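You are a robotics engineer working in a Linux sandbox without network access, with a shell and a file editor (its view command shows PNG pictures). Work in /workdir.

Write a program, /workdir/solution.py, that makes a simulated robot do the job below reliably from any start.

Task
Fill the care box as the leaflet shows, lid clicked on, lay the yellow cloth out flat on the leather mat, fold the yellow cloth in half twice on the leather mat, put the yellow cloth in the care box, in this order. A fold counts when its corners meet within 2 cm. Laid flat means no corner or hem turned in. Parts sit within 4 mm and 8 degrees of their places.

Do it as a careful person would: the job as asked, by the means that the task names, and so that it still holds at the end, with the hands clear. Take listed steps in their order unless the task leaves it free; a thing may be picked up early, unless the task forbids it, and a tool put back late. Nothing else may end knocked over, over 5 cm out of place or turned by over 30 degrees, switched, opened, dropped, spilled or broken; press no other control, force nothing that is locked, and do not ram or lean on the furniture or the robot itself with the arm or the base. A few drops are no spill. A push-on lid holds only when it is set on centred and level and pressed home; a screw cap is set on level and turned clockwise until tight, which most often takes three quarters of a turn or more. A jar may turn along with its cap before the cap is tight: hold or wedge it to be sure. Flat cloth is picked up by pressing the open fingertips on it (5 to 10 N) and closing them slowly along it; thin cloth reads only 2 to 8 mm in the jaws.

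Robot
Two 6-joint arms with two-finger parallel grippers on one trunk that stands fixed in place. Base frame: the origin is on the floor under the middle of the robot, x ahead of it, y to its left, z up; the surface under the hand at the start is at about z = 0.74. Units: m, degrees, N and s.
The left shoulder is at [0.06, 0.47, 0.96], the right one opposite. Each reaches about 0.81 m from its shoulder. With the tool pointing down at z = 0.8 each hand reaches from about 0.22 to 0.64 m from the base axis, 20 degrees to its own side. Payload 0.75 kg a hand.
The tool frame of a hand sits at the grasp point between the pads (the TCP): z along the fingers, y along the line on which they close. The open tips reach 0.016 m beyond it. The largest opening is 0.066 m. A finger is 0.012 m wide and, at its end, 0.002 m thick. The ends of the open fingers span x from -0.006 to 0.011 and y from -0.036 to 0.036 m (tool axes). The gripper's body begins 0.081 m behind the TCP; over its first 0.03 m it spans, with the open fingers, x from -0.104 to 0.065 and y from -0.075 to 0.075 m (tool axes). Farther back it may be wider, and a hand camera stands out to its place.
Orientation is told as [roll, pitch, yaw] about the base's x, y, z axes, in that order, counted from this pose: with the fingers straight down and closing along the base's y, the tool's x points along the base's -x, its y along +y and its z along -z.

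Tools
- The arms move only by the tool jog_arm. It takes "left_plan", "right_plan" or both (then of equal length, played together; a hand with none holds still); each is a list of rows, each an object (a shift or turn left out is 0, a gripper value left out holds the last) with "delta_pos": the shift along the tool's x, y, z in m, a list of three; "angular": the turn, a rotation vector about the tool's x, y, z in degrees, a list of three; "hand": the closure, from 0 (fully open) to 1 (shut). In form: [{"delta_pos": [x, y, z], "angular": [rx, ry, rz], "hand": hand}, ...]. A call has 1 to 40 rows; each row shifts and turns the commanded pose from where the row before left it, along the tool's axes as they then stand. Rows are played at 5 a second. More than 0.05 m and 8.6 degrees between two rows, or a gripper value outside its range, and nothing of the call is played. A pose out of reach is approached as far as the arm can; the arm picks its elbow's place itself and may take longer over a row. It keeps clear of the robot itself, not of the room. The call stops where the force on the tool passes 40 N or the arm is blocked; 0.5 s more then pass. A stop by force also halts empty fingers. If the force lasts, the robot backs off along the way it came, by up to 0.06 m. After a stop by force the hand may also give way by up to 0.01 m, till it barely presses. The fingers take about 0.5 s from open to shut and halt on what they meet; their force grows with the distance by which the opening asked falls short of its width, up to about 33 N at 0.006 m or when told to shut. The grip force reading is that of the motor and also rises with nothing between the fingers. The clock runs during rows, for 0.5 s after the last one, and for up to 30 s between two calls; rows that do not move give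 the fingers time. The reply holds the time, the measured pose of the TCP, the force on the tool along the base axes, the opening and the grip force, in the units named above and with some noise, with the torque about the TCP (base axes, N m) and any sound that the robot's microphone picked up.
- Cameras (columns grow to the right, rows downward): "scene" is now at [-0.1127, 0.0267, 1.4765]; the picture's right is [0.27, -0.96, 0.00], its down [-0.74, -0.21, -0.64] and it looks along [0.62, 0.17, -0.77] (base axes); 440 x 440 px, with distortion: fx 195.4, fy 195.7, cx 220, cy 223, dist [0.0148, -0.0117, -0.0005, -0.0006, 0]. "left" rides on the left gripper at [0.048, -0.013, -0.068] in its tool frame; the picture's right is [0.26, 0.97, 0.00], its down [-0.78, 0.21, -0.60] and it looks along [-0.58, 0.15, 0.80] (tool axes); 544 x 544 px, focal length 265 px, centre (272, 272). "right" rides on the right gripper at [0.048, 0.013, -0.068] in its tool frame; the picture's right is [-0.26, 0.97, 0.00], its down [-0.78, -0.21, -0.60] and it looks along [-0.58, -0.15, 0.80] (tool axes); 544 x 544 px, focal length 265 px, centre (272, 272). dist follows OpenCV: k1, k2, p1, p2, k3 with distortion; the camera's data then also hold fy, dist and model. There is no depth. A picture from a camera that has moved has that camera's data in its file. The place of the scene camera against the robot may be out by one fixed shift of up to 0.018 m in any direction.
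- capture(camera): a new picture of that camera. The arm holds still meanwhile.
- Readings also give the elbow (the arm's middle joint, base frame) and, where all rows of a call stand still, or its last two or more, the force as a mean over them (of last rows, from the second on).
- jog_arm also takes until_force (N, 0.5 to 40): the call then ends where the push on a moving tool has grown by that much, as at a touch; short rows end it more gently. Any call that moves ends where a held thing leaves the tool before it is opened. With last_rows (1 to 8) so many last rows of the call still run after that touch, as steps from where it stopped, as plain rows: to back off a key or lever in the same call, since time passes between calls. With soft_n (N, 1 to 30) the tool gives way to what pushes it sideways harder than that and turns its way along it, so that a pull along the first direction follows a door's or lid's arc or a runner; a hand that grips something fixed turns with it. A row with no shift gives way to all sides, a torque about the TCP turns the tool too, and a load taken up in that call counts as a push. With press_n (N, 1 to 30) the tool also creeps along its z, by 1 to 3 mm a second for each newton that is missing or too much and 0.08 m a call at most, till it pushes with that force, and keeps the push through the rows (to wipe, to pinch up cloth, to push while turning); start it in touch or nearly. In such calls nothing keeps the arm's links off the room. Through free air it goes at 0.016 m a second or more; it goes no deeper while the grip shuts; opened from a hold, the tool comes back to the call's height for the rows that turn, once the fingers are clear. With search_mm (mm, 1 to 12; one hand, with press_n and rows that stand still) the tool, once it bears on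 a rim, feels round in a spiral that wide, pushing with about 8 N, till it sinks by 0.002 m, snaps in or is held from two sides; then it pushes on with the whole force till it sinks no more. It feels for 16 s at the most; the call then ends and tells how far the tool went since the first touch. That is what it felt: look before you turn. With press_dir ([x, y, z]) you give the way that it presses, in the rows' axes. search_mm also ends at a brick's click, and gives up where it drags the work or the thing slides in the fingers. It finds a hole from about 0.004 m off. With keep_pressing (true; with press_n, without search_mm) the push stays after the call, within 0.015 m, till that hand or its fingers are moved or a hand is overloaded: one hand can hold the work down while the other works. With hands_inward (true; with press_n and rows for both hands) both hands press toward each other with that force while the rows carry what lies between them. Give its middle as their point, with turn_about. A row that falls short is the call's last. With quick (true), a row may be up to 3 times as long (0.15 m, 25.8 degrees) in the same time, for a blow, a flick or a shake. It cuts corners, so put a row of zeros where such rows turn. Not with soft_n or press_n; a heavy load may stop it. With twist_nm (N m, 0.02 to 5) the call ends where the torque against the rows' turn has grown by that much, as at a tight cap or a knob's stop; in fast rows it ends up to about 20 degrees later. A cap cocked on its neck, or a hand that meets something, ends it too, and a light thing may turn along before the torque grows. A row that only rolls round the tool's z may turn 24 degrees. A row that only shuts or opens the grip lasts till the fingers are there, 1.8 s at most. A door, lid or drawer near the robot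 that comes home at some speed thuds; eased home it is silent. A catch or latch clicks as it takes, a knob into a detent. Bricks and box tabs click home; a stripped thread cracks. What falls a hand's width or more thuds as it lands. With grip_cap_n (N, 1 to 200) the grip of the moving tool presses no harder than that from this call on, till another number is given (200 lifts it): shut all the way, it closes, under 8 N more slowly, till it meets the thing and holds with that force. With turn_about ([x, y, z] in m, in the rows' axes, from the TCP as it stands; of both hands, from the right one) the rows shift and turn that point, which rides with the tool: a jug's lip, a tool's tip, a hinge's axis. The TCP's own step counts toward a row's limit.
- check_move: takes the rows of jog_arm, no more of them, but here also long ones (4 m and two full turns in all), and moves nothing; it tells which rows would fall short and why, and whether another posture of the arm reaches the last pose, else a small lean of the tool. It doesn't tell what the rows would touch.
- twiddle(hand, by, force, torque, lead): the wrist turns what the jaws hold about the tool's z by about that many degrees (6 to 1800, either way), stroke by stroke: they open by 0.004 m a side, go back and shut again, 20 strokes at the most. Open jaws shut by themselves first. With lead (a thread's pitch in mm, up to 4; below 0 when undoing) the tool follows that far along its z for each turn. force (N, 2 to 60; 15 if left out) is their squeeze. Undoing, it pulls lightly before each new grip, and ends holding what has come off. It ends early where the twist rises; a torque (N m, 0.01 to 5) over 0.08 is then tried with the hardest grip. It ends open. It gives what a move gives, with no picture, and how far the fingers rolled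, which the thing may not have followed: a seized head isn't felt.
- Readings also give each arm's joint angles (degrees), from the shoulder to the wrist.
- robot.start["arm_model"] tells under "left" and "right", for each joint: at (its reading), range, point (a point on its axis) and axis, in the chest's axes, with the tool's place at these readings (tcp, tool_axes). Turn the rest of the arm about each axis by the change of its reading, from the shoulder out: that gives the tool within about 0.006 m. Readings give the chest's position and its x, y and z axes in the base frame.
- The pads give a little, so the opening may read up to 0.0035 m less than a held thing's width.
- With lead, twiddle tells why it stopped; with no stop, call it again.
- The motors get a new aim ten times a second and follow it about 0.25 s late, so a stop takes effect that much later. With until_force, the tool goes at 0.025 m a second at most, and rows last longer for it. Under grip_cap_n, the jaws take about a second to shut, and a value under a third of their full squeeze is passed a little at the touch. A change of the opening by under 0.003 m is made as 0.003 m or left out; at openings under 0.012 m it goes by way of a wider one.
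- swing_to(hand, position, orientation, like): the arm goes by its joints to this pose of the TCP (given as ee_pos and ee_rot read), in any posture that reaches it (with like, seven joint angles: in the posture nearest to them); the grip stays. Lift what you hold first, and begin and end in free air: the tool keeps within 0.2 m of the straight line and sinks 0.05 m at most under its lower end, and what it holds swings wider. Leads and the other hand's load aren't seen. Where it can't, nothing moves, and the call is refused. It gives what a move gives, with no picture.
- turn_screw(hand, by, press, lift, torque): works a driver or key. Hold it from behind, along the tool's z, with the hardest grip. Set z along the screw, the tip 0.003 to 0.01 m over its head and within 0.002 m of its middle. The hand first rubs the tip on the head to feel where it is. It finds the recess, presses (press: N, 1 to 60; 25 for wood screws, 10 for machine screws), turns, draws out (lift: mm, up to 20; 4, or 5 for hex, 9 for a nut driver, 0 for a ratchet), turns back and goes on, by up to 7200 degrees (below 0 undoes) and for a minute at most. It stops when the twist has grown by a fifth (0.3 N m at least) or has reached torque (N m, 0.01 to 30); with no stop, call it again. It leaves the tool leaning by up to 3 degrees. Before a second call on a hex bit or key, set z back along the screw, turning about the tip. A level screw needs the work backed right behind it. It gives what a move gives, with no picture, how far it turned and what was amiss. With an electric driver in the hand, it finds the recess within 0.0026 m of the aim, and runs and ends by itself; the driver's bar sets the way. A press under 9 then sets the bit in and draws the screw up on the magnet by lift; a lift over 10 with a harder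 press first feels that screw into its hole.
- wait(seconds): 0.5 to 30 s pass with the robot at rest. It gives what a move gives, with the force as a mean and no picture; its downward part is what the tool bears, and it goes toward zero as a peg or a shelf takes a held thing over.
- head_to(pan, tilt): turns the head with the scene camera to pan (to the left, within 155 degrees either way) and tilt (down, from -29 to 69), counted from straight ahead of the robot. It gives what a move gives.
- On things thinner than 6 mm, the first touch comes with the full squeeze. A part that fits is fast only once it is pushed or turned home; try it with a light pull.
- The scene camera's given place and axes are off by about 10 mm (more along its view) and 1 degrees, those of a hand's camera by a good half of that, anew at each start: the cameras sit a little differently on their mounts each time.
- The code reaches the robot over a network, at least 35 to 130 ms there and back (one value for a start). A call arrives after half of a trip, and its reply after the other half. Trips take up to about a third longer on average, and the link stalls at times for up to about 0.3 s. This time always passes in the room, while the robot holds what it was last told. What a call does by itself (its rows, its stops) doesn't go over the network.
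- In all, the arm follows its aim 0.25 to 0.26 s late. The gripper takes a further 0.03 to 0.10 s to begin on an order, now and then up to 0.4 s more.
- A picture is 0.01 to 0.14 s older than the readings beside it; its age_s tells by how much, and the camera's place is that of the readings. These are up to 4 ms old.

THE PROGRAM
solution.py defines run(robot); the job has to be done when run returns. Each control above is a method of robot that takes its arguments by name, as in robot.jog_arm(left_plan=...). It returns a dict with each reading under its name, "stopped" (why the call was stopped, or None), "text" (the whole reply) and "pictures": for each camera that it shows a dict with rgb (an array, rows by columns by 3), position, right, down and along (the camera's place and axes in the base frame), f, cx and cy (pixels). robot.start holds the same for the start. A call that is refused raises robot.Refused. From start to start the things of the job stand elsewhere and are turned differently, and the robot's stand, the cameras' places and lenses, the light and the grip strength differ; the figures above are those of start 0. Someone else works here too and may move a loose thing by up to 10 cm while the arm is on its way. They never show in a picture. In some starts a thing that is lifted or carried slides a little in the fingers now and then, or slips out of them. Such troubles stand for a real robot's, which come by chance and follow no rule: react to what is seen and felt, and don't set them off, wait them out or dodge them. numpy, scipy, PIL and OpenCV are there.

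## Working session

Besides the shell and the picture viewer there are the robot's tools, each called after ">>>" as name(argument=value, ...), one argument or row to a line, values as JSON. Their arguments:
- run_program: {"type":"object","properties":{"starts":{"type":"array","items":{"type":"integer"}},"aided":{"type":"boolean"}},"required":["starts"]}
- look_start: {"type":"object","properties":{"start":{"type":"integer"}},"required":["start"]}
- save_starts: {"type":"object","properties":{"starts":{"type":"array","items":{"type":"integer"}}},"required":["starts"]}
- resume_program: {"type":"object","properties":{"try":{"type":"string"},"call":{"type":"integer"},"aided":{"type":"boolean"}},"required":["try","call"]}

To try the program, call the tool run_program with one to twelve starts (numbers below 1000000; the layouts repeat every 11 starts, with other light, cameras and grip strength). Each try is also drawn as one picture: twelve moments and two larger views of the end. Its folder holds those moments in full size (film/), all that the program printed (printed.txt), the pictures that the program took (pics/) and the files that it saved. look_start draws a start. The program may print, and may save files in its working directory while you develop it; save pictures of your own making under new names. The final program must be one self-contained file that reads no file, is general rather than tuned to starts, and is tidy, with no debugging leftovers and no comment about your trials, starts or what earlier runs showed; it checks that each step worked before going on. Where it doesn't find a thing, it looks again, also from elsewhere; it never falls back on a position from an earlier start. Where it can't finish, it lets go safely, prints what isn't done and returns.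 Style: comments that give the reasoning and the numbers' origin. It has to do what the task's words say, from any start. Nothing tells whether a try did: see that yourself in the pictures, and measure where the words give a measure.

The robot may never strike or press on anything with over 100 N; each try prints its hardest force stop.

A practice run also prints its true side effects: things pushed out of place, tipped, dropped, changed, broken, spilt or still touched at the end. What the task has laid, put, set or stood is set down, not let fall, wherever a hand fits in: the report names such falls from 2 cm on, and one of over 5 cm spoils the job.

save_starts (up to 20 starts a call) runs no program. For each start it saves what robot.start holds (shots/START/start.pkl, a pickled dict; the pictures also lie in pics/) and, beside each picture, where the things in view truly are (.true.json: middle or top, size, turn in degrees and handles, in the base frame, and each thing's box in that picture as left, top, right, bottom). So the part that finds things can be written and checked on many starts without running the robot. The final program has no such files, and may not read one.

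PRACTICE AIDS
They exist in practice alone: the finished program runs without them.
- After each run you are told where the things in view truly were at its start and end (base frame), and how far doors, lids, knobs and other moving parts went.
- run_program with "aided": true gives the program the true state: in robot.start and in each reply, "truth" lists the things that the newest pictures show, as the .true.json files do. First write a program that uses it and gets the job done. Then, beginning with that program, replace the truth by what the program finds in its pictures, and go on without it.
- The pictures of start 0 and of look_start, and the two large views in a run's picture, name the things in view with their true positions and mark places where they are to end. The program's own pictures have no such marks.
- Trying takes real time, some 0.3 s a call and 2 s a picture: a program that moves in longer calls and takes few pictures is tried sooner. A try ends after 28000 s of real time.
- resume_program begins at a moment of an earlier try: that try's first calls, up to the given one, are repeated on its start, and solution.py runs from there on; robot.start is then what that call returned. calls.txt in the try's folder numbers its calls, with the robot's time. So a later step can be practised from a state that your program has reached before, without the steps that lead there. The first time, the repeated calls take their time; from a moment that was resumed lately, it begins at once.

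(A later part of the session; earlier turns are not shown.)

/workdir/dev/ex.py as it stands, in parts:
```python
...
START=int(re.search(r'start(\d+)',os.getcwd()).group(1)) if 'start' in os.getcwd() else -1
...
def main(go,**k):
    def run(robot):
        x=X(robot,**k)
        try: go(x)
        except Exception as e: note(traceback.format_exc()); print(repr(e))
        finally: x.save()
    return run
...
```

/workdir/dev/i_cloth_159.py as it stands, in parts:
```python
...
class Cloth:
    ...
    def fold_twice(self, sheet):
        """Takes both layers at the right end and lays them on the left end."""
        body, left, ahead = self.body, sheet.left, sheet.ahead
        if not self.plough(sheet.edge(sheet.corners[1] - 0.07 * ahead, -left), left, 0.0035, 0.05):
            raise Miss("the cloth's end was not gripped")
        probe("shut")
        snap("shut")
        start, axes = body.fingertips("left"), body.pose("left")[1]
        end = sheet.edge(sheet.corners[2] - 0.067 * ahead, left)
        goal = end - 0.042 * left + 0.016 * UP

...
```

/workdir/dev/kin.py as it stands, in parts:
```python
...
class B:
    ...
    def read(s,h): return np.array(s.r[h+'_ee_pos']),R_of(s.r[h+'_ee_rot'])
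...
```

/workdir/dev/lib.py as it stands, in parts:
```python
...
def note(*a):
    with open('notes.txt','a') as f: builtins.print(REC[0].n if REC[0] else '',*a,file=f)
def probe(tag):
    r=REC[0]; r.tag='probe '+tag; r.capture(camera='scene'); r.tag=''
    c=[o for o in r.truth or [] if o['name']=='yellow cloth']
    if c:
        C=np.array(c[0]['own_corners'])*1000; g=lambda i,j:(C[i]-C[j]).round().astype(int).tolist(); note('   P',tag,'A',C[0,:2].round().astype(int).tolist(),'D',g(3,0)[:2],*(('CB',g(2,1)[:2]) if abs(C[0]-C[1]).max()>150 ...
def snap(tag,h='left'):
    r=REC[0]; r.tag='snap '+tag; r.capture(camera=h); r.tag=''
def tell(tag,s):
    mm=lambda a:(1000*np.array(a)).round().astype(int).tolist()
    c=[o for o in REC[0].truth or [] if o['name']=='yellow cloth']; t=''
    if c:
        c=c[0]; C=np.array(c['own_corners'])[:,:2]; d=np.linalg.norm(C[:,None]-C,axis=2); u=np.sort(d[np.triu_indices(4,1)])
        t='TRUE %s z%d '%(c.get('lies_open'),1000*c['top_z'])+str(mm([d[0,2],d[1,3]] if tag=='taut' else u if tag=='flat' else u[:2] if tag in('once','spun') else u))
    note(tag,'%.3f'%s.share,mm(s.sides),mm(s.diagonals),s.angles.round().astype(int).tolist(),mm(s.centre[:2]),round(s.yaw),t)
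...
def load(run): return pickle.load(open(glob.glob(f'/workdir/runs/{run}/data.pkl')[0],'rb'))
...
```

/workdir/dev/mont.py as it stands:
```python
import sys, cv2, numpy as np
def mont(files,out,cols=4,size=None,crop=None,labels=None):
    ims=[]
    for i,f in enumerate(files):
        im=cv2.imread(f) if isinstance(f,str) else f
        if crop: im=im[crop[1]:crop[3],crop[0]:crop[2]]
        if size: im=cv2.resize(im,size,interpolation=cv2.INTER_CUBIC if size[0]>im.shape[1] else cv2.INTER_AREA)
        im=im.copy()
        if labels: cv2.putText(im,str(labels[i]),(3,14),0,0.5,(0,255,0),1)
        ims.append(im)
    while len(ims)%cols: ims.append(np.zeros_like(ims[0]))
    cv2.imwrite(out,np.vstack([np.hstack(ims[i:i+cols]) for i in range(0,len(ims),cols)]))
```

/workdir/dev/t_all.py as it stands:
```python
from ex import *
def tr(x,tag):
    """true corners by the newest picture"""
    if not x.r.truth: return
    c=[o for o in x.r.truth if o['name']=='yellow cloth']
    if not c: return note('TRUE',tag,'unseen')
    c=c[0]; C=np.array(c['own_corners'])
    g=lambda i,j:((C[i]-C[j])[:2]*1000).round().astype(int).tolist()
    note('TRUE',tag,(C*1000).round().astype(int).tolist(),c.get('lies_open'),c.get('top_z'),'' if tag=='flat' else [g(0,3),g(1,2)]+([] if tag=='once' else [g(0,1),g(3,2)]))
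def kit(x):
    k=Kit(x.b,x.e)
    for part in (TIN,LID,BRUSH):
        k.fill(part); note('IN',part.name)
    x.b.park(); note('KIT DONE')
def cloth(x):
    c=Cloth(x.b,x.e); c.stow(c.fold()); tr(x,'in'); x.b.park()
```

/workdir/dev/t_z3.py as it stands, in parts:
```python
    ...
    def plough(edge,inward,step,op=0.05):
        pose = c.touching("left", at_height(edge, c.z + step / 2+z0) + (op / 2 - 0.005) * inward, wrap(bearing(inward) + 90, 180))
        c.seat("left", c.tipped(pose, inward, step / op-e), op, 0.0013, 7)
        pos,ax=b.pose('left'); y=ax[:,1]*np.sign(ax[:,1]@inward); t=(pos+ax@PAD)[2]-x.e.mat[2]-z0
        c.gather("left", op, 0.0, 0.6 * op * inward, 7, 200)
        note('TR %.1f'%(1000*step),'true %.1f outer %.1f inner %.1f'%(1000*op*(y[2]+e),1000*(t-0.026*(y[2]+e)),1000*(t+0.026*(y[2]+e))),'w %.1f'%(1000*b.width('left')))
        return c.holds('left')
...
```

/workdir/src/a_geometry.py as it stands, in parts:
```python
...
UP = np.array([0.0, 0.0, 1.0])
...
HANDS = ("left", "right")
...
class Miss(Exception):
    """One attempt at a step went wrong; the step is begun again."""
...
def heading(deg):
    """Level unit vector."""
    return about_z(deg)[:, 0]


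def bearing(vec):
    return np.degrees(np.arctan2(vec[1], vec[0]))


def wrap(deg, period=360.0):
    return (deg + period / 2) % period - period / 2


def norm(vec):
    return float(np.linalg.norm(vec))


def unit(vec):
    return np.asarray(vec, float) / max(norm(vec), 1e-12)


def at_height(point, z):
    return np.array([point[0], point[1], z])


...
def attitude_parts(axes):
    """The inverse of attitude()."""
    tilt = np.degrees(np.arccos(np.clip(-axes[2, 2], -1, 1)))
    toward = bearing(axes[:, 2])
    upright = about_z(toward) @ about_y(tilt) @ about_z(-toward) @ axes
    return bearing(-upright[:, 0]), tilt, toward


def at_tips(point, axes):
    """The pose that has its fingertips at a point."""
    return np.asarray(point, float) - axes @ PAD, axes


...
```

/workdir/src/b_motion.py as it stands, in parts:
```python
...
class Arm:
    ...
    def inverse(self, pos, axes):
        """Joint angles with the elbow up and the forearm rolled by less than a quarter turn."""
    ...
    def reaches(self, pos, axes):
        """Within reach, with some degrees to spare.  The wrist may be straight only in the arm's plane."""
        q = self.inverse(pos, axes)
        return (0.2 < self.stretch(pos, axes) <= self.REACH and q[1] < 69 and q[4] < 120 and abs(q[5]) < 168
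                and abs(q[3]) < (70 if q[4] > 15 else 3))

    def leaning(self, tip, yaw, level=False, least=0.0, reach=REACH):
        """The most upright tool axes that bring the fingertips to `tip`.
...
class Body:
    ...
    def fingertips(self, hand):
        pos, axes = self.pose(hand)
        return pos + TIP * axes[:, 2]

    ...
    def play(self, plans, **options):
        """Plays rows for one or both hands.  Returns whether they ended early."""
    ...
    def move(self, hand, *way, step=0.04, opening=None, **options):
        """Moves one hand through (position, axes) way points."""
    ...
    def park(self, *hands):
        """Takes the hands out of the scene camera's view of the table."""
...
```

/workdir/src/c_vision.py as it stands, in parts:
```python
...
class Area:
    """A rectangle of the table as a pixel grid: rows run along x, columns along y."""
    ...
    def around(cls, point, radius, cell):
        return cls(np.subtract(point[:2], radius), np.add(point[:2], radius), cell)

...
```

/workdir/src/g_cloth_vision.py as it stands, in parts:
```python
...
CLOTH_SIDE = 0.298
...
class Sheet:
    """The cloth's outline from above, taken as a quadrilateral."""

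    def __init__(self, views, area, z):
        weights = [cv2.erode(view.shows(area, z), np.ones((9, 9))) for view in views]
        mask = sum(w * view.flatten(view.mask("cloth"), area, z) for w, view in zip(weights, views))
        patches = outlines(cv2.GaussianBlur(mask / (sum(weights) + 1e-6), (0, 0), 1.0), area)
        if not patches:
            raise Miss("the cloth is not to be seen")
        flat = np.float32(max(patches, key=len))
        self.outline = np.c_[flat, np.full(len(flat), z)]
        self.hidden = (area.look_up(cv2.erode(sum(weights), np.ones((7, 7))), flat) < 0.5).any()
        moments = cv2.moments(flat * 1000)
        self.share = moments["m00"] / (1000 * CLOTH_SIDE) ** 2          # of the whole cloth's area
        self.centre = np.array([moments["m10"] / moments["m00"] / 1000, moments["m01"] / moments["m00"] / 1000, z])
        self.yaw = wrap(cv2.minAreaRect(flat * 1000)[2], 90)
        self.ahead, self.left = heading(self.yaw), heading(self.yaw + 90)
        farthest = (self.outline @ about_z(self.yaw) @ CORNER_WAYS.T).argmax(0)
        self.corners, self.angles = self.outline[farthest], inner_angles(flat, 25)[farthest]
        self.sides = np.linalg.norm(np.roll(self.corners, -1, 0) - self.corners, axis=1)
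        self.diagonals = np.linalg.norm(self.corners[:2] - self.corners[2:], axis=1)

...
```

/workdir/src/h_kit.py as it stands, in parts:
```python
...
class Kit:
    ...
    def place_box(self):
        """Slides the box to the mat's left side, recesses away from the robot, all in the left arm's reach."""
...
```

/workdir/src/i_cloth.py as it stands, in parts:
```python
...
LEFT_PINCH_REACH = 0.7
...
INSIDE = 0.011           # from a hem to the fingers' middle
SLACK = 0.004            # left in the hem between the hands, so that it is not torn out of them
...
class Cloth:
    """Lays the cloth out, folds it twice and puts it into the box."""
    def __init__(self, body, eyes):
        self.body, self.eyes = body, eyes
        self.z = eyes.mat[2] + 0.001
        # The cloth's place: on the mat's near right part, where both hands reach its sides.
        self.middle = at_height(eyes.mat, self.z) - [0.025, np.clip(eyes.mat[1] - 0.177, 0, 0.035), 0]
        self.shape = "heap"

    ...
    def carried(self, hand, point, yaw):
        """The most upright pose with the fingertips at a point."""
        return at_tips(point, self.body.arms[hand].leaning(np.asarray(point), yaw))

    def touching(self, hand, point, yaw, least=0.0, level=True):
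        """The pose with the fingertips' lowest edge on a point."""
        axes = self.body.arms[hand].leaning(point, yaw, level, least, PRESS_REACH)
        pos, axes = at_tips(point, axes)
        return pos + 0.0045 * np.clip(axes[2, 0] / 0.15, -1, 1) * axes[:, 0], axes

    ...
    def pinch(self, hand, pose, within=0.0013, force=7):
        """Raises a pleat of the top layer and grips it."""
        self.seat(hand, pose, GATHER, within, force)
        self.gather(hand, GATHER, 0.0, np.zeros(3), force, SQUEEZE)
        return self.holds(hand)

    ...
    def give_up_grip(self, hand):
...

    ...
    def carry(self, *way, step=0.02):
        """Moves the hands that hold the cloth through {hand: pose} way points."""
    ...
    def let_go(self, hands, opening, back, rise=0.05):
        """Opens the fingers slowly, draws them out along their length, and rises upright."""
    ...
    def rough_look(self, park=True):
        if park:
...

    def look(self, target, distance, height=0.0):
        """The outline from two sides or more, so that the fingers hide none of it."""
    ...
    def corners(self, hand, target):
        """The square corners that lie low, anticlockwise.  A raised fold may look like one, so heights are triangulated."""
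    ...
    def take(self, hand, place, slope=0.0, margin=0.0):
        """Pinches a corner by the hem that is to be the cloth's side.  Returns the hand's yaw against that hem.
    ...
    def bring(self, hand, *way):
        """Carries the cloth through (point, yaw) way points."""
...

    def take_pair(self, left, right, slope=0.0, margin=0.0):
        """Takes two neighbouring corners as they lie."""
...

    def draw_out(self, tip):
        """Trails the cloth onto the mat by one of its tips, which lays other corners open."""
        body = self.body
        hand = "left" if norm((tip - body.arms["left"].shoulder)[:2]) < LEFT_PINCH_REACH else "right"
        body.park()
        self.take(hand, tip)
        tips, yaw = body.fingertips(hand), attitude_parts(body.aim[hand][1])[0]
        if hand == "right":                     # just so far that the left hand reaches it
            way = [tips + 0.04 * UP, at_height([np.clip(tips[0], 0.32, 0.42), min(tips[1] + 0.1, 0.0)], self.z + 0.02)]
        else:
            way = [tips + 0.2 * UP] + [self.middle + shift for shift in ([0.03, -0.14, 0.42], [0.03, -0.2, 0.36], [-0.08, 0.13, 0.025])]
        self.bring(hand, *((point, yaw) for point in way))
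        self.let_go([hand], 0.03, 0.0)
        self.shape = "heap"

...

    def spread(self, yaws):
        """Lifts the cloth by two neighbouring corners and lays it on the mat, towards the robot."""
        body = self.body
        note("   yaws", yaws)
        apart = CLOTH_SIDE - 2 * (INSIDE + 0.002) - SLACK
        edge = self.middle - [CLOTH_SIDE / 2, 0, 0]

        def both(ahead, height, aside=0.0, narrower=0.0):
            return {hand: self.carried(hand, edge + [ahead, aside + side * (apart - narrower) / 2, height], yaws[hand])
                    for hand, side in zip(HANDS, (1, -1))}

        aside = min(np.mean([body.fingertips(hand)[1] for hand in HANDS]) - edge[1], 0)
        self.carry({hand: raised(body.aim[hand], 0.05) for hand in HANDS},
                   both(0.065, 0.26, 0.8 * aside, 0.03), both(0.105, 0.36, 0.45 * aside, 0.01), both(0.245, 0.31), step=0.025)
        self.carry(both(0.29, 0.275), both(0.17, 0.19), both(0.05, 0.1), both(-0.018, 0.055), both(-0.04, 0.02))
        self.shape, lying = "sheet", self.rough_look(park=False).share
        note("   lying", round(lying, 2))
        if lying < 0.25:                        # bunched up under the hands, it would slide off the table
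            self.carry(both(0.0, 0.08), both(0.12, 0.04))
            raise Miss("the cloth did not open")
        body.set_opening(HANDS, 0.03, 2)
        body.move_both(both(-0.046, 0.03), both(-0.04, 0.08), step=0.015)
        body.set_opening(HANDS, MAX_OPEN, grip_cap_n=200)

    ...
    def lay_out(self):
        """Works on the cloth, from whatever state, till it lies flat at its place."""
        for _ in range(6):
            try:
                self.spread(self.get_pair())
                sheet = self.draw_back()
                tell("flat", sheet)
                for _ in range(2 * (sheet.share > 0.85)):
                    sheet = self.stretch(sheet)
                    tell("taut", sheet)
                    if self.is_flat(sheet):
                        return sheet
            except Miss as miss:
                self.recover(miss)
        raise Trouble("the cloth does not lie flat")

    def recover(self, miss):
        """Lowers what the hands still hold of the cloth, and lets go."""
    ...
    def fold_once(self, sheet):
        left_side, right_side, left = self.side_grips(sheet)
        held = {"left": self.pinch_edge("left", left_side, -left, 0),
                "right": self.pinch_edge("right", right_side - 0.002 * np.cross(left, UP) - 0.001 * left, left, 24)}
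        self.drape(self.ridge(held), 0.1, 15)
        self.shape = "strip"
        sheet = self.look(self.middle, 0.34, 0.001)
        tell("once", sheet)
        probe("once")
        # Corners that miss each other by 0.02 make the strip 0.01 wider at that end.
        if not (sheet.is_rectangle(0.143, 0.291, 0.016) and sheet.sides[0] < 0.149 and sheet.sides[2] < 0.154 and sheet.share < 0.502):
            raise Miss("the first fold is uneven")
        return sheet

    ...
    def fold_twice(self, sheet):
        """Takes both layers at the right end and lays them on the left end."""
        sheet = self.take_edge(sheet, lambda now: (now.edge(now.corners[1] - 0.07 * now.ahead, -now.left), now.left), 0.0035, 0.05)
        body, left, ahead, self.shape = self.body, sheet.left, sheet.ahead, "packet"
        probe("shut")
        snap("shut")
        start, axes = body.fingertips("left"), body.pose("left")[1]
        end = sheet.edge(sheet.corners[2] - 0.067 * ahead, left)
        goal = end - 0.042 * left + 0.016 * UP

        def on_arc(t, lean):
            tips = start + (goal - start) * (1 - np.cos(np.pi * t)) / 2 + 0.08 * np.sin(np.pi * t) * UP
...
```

```bash
cd /workdir; cp src/i_cloth.py dev/i_cloth_163.py; python3 - <<'E'
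import re
p='src/i_cloth.py'; s=open(p).read()
a=s.index('    def draw_out(self, tip):'); b=s.index('    def spread(self, yaws):')
new='''    def take_tip(self, hand, place, outward, inside=0.027):
        """Pinches the outermost tip near a place.  The fingers close across it, so it may be flat or bunched."""
        arm = self.body.arms[hand]
        for deeper, force in ((0.0, 9), (0.006, 12), (0.015, 14)):
            view = self.eyes.look(hand, place, 0.22, arm.outward(place))
            outline = Sheet([view] if view else [], Area.around(place, 0.1, 0.001), self.z).outline
            outline = np.roll(outline, -np.argmax(outline @ outward), 0)
            place, inward = outline[0], unit(outline[35] + outline[-35] - 2 * outline[0] - 0.02 * outward)
            point = place + (inside + deeper) * inward
            note("   tip", hand, (1000 * place[:2]).round().tolist(), round(bearing(inward)))
            for yaw in (bearing(inward), bearing(-inward), arm.outward(point)):
                pose = self.touching(hand, point, yaw)
                if abs(wrap(yaw - arm.outward(point))) < 150 and attitude_parts(pose[1])[1] < 45 and arm.reaches(*pose):
                    if self.pinch(hand, pose, within=0.004, force=force):
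                        return
                    self.give_up_grip(hand)
                    break
        raise Miss("a tip of the cloth was not gripped")

    def trail(self):
        """Lets the cloth hang from the left hand and trails it across the mat.  Returns its end, which is a corner."""
        tips = self.body.fingertips("left")
        self.bring("left", (tips + 0.2 * UP, attitude_parts(self.body.aim["left"][1])[0]), *((self.middle + shift, -90) for shift in (
            [-0.03, -0.1, 0.42], [-0.05, -0.23, 0.42], [-0.05, -0.23, 0.36], [-0.06, -0.01, 0.22], [-0.07, 0.15, 0.025])))
        outline = self.rough_look(park=False).outline
        return at_height(outline[np.argmin(outline[:, 1])], self.z)

    def untangle(self, sheet):
        """Gets hold of two neighbouring corners of a cloth that shows none.

        Held by any point, the cloth hangs with a corner lowest, and held by that one, with the opposite one lowest.
        Held by both of these, it hangs with the other two lowest.
        """
        body, outward, self.shape = self.body, heading(60), "crumpled"
        end, inside = at_height(sheet.outline[np.argmax(sheet.outline @ outward)], self.z), 0.04     # the top layer alone
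        if norm((end - body.arms["left"].shoulder)[:2]) > LEFT_PINCH_REACH - 0.04:
            self.take_tip("right", end, outward)
            tips, end = body.fingertips("right"), at_height([0.38, 0.02], self.z)
            self.bring("right", (tips + 0.04 * UP, 60), (end + 0.02 * UP, 60))
            self.let_go(["right"], 0.03, 0.0)
        body.park("right")
        for _ in range(3):
            self.take_tip("left", end, outward, inside)
            end, outward = self.trail(), heading(-90)
            length = norm((end - body.fingertips("left"))[:2])
            note("   trailed", round(1000 * length)); probe("trail"); snap("trail", "scene")
            if length > 0.33:                   # of a diagonal of 0.42
                break
            self.let_go(["left"], 0.03, 0.0)
            inside = 0.027 if length > 0.22 else 0.04
        self.take_tip("right", end, outward)
        apart = norm(body.fingertips("left") - body.fingertips("right")) - SLACK

        def both(ahead, height):
            return {hand: self.carried(hand, self.middle + [ahead, side * apart / 2 - 0.06, height], -90 * side)
                    for hand, side in zip(HANDS, (1, -1))}

        self.carry(both(-0.04, 0.12), both(0.02, 0.27), both(0.16, 0.26), both(0.16, 0.2), both(0.09, 0.18),
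                   both(-0.01, 0.15), both(-0.09, 0.09), both(-0.14, 0.02), step=0.025)
        self.let_go(["left"], 0.03, 0.0)
        body.park("left")
        probe("triangle"); snap("triangle", "scene")
        outline = self.rough_look(park=False).outline
        self.take_tip("left", at_height(outline[np.argmax(outline[:, 0])], self.z), heading(0), 0.035)
        probe("apex"); snap("apex", "scene")
        return {"left": -45, "right": 45}

    def get_pair(self):
        """Gets hold of two neighbouring corners, however the cloth lies.  Returns the hands' yaws, and their grips' slack."""
        sheet, heaped = self.rough_look(), self.shape == "heap"
        note("rough", sheet.centre, round(sheet.share, 2), self.shape)
        # A folded cloth's outline has corners that are none of its own; the first heap's or a spread one's has not.
        if heaped or sheet.share > 0.7:
            tips = self.corners("right" if sheet.centre[1] < self.middle[1] - 0.16 else "left", sheet.centre)
            pairs = [(left, right) for left, right in zip(tips, tips[1:] + tips[:1])
                     if (0.15 if heaped else 0.25) < norm(right - left) < 0.32 and -120 < bearing(right - left) < -10]
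            pair = min(pairs, key=lambda pair: pair[0][0] + pair[1][0], default=None)
            self.shape = "crumpled"
            if pair and norm((pair[0] - self.body.arms["left"].shoulder)[:2]) < LEFT_PINCH_REACH:
                return self.take_pair(*pair, slope=0.02 * heaped), SLACK
        return self.untangle(sheet), 0.03

'''
s=s[:a]+new+s[b:]
s=s.replace('def spread(self, yaws):','def spread(self, yaws, slack):').replace('apart = CLOTH_SIDE - 2 * (INSIDE + 0.002) - SLACK','apart = CLOTH_SIDE - 2 * (INSIDE + 0.002) - slack').replace('self.spread(self.get_pair())','self.spread(*self.get_pair())')
s=s.replace('''        self.shape, lying = "sheet", self.rough_look(park=False).share''','''        lying = self.rough_look(park=False).share''')
s=s.replace('''        self.shape = "strip"\n''','').replace('''body, left, ahead, self.shape = self.body, sheet.left, sheet.ahead, "packet"''','''body, left, ahead = self.body, sheet.left, sheet.ahead''')
open(p,'w').write(s)
p='src/g_cloth_vision.py'; s=open(p).read()
s=s.replace('''    def __init__(self, views, area, z):
        weights''','''    def __init__(self, views, area, z):
        if not views:
            raise Miss("the cloth is not to be seen")
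        weights''')
open(p,'w').write(s)
E
sed -i 's/note("   trailed", round(1000 \* length)); probe("trail"); snap("trail", "scene")/note("   trailed", round(1000 * length))\n            probe("trail")/; s/probe("triangle"); snap("triangle", "scene")/probe("triangle")/; s/probe("apex"); snap("apex", "scene")/probe("apex")/' src/i_cloth.py
sed -n '/def look/,/^    def /p' src/f_eyes.py; grep -n "def attitude" -A12 src/a_geometry.py | head -40; grep -n "shape" src/i_cloth.py
```

```text
    def look(self, hand, target, distance, yaw=None, **limits):
        yaw = self.body.arms[hand].outward(target) if yaw is None else yaw
        pose = self.viewpoint(hand, np.asarray(target, float), distance, yaw, **limits)
        if pose is None:
            return None
        self.body.travel(hand, *pose)
        return self.shoot(hand)

    def survey(self):
84:def attitude(yaw, tilt=0.0, toward=0.0):
85-    """Tool axes: turned by yaw, then leant so that the fingers point `toward`."""
86-    return about_z(toward) @ about_y(-tilt) @ about_z(yaw - toward) @ FINGERS_DOWN
87-
88-
89:def attitude_parts(axes):
90-    """The inverse of attitude()."""
91-    tilt = np.degrees(np.arccos(np.clip(-axes[2, 2], -1, 1)))
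92-    toward = bearing(axes[:, 2])
93-    upright = about_z(toward) @ about_y(tilt) @ about_z(-toward) @ axes
94-    return bearing(-upright[:, 0]), tilt, toward
95-
96-
97-def at_tips(point, axes):
98-    """The pose that has its fingertips at a point."""
99-    return np.asarray(point, float) - axes @ PAD, axes
100-
101-
21:        self.shape = "heap"
311:        body, outward, self.shape = self.body, heading(60), "crumpled"
348:        sheet, heaped = self.rough_look(), self.shape == "heap"
349:        note("rough", sheet.centre, round(sheet.share, 2), self.shape)
356:            self.shape = "crumpled"
```

```bash
cd /workdir; cat > dev/t_z4.py <<'E'
from t_all import *
class Done(BaseException): pass
def hang(c,sheet,k,mode):
    b=c.body; way=unit(sheet.ahead+sheet.left*(1 if k==0 else -1)); tip=at_height(sheet.corners[k],c.z)
    if not c.plough(tip,way,0.003,0.045): c.give_up_grip('left'); note('no grip'); return c.look(sheet.centre,0.3,0.004)
    snap('corner'); probe('gripped')
    yaw=attitude_parts(b.aim['left'][1])[0]; final=yaw+wrap(-45-bearing(way)); drag=heading(135)
    end=np.array([0.41,c.middle[1]+0.04,c.z])+0.065*drag
    P=lambda back,h:(end-back*drag+h*UP,final)
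    c.bring('left',(b.fingertips('left')+0.03*way+0.1*UP,yaw),(b.fingertips('left')+0.1*way+(0.2 if mode!='half' else 0.14)*UP,yaw),P(0.27,0.2) if mode!='half' else P(0.2,0.14))
    if mode=='shake':
        pos,ax=b.aim['left']; b.move('left',*[(pos+s*0.02*UP+0.01*s*drag,ax) for s in (1,-0.5,1,-0.5,1,0)],step=0.045)
    probe('hung'); snap('hung')
    path=[(0.27,0.166),(0.212,0.153),(0.127,0.127),(0.062,0.078),(0.017,0.02),(0,0.008)][2*(mode=='half'):]
    c.carry(*({'left':c.carried('left',*P(*p))} for p in path),step=0.015)
    probe('down')
    c.let_go(['left'],0.04,0.0)
    s=c.look(end-0.065*drag,0.3,0.004); tell('hung '+mode,s); probe('end'); return s
A=[1,5,9,16,23,25,29,31]; B=[0,12,22,26]
def go(x):
    c=Cloth(x.b,x.e); b=x.b; play=b.play
    def timed(*a,**k):
        if b.state['time']>590: raise Done
        return play(*a,**k)
    b.play=timed
    try:
        Kit(x.b,x.e).place_box()
        if START in B:
            s=c.rough_look(); t=c.corners('right',s.centre); c.take('left',min(t,key=lambda p:p[0])) if START!=22 else c.take_tip('left',at_height([0.36,-0.02],c.z),heading(90))
            y=attitude_parts(b.aim['left'][1])[0]; c.bring('left',(b.fingertips('left')+0.15*UP,y),([0.35,0.15,1.12],y),([0.35,0.12+0.02*B.index(START),0.78],y)); c.let_go(['left'],0.03,0.0); c.shape='crumpled'
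            s=c.lay_out(); note('FLAT',b.state['time'])
        else:
            flat=Cloth.is_flat; Cloth.is_flat=lambda self,s: s.share>0.88
            s=c.lay_out(); Cloth.is_flat=flat
        rect=Sheet.is_rectangle; Sheet.is_rectangle=lambda *a:True
        try: s=c.fold_once(s)
        except Miss as m: c.recover(m); s=c.look(c.middle,0.34,0.001)
        Sheet.is_rectangle=rect
        if 0.42<s.share<0.56:
            i=(A+B).index(START); pl=c.plough; c.plough=lambda e,n,step,op: pl(e,n,step-0.0013*(i%2),op)
            c.smooth=lambda s:s; c.is_packet=lambda s:True
            s=c.fold_twice(s); c.plough=pl
            for k,mode in zip((0,3,3),[('full','shake','half'),('shake','full','half'),('full','full','shake'),('half','full','shake')][i//2%4]):
                try: s=hang(c,s,k,mode)
                except Miss as m: c.recover(m); s=c.look(c.middle,0.34,0.004)
        note('RESET',b.state['time']); c.lay_out(); note('FLAT',b.state['time'])
    except Done: note('time up')
E
cat > solution.py <<'E'
import sys; sys.path.insert(0,'/workdir/dev')
from t_z4 import *
run=main(go)
E
python3 -c "import solution"; python3 - <<'E'
import sys; sys.path.insert(0,'/workdir/dev')
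from lib import *
st=pickle.load(open('/workdir/shots/0/start.pkl','rb')); A={h:Arm(h,st) for h in HANDS}
mid=np.array([0.43,0.177,0.743])
def show(h,p,yaw):
    ax=A[h].leaning(np.array(p),yaw); pos,_=at_tips(p,ax); print(h,np.round(p,3),yaw,'tilt',round(attitude_parts(ax)[1]),A[h].reaches(pos,ax),A[h].inverse(pos,ax).round())
for s in ([-0.03, -0.1, 0.42], [-0.05, -0.23, 0.42], [-0.05, -0.23, 0.36], [-0.06, -0.01, 0.22], [-0.07, 0.15, 0.025]): show('left',mid+s,-90)
for a,h in ((-0.04,0.12),(0.02,0.27),(0.16,0.26),(0.16,0.2),(-0.14,0.02)):
    show('left',mid+[a,0.185-0.06,h],-90); show('right',mid+[a,-0.185-0.06,h],90)
end=np.array([0.41,0.217,0.743])+0.065*heading(135)
for b,h in ((0.27,0.2),(0.27,0.166),(0.127,0.127),(0,0.008)):
    for y in (-135,45): show('left',end-b*heading(135)+h*UP,y)
E
```

```text
left [0.4   0.077 1.163] -90 tilt 25 False [ 49.  22.  39.  -0.  94. -41.]
left [ 0.38  -0.053  1.163] -90 tilt 44 False [ 59.  27.  39.  -0.  70. -31.]
left [ 0.38  -0.053  1.103] -90 tilt 35 True [ 59.  32.  39.  -0.  74. -31.]
left [0.37  0.167 0.963] -90 tilt 0 True [ 45.  16.  84.  -0.  80. -45.]
left [0.36  0.327 0.768] -90 tilt 0 True [ 26.  19. 124.  -0.  37. -64.]
left [0.39  0.302 0.863] -90 tilt 0 True [ 28.  12. 111.  -0.  57. -62.]
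right [ 0.39  -0.068  0.863] 90 tilt 0 True [ 51.  38.  67.   0.  75. -39.]
left [0.45  0.302 1.013] -90 tilt 0 True [ 24.  13.  79.  -0.  88. -66.]
right [ 0.45  -0.068  1.013] 90 tilt 10 False [ 46.  38.  38.  -0.  93. -44.]
left [0.59  0.302 1.003] -90 tilt 8 True [ 18.  38.  40.  -0.  93. -72.]
right [ 0.59  -0.068  1.003] 90 tilt 34 False [ 38.  44.  37.  -0.  65. -52.]
left [0.59  0.302 0.943] -90 tilt 1 False [ 18.  45.  39.  -0.  95. -72.]
right [ 0.59  -0.068  0.943] 90 tilt 29 False [ 38.  48.  39.  -0.  64. -52.]
left [0.29  0.302 0.763] -90 tilt 0 True [ 37.  14. 135.  -0.  31. -53.]
right [ 0.29  -0.068  0.763] 90 tilt 0 True [ 60.  37.  90.   0.  52. -30.]
left [0.555 0.072 0.943] -135 tilt 21 True [ 39.  46.  40.  -0.  73. -96.]
left [0.555 0.072 0.943] 45 tilt 21 True [38. 46. 39.  0. 73. 83.]
left [0.555 0.072 0.909] -135 tilt 19 True [ 39.  48.  42.  -0.  71. -96.]
left [0.555 0.072 0.909] 45 tilt 19 True [38. 49. 41.  0. 71. 83.]
left [0.454 0.173 0.87 ] -135 tilt 0 True [ 37.  32.  77.  -0.  71. -98.]
left [0.454 0.173 0.87 ] 45 tilt 0 True [37. 32. 77. -0. 71. 82.]
left [0.364 0.263 0.751] -135 tilt 0 True [  35.   26.  117.   -0.   38. -100.]
left [0.364 0.263 0.751] 45 tilt 0 True [ 34.  26. 116.  -0.  38.  79.]
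```

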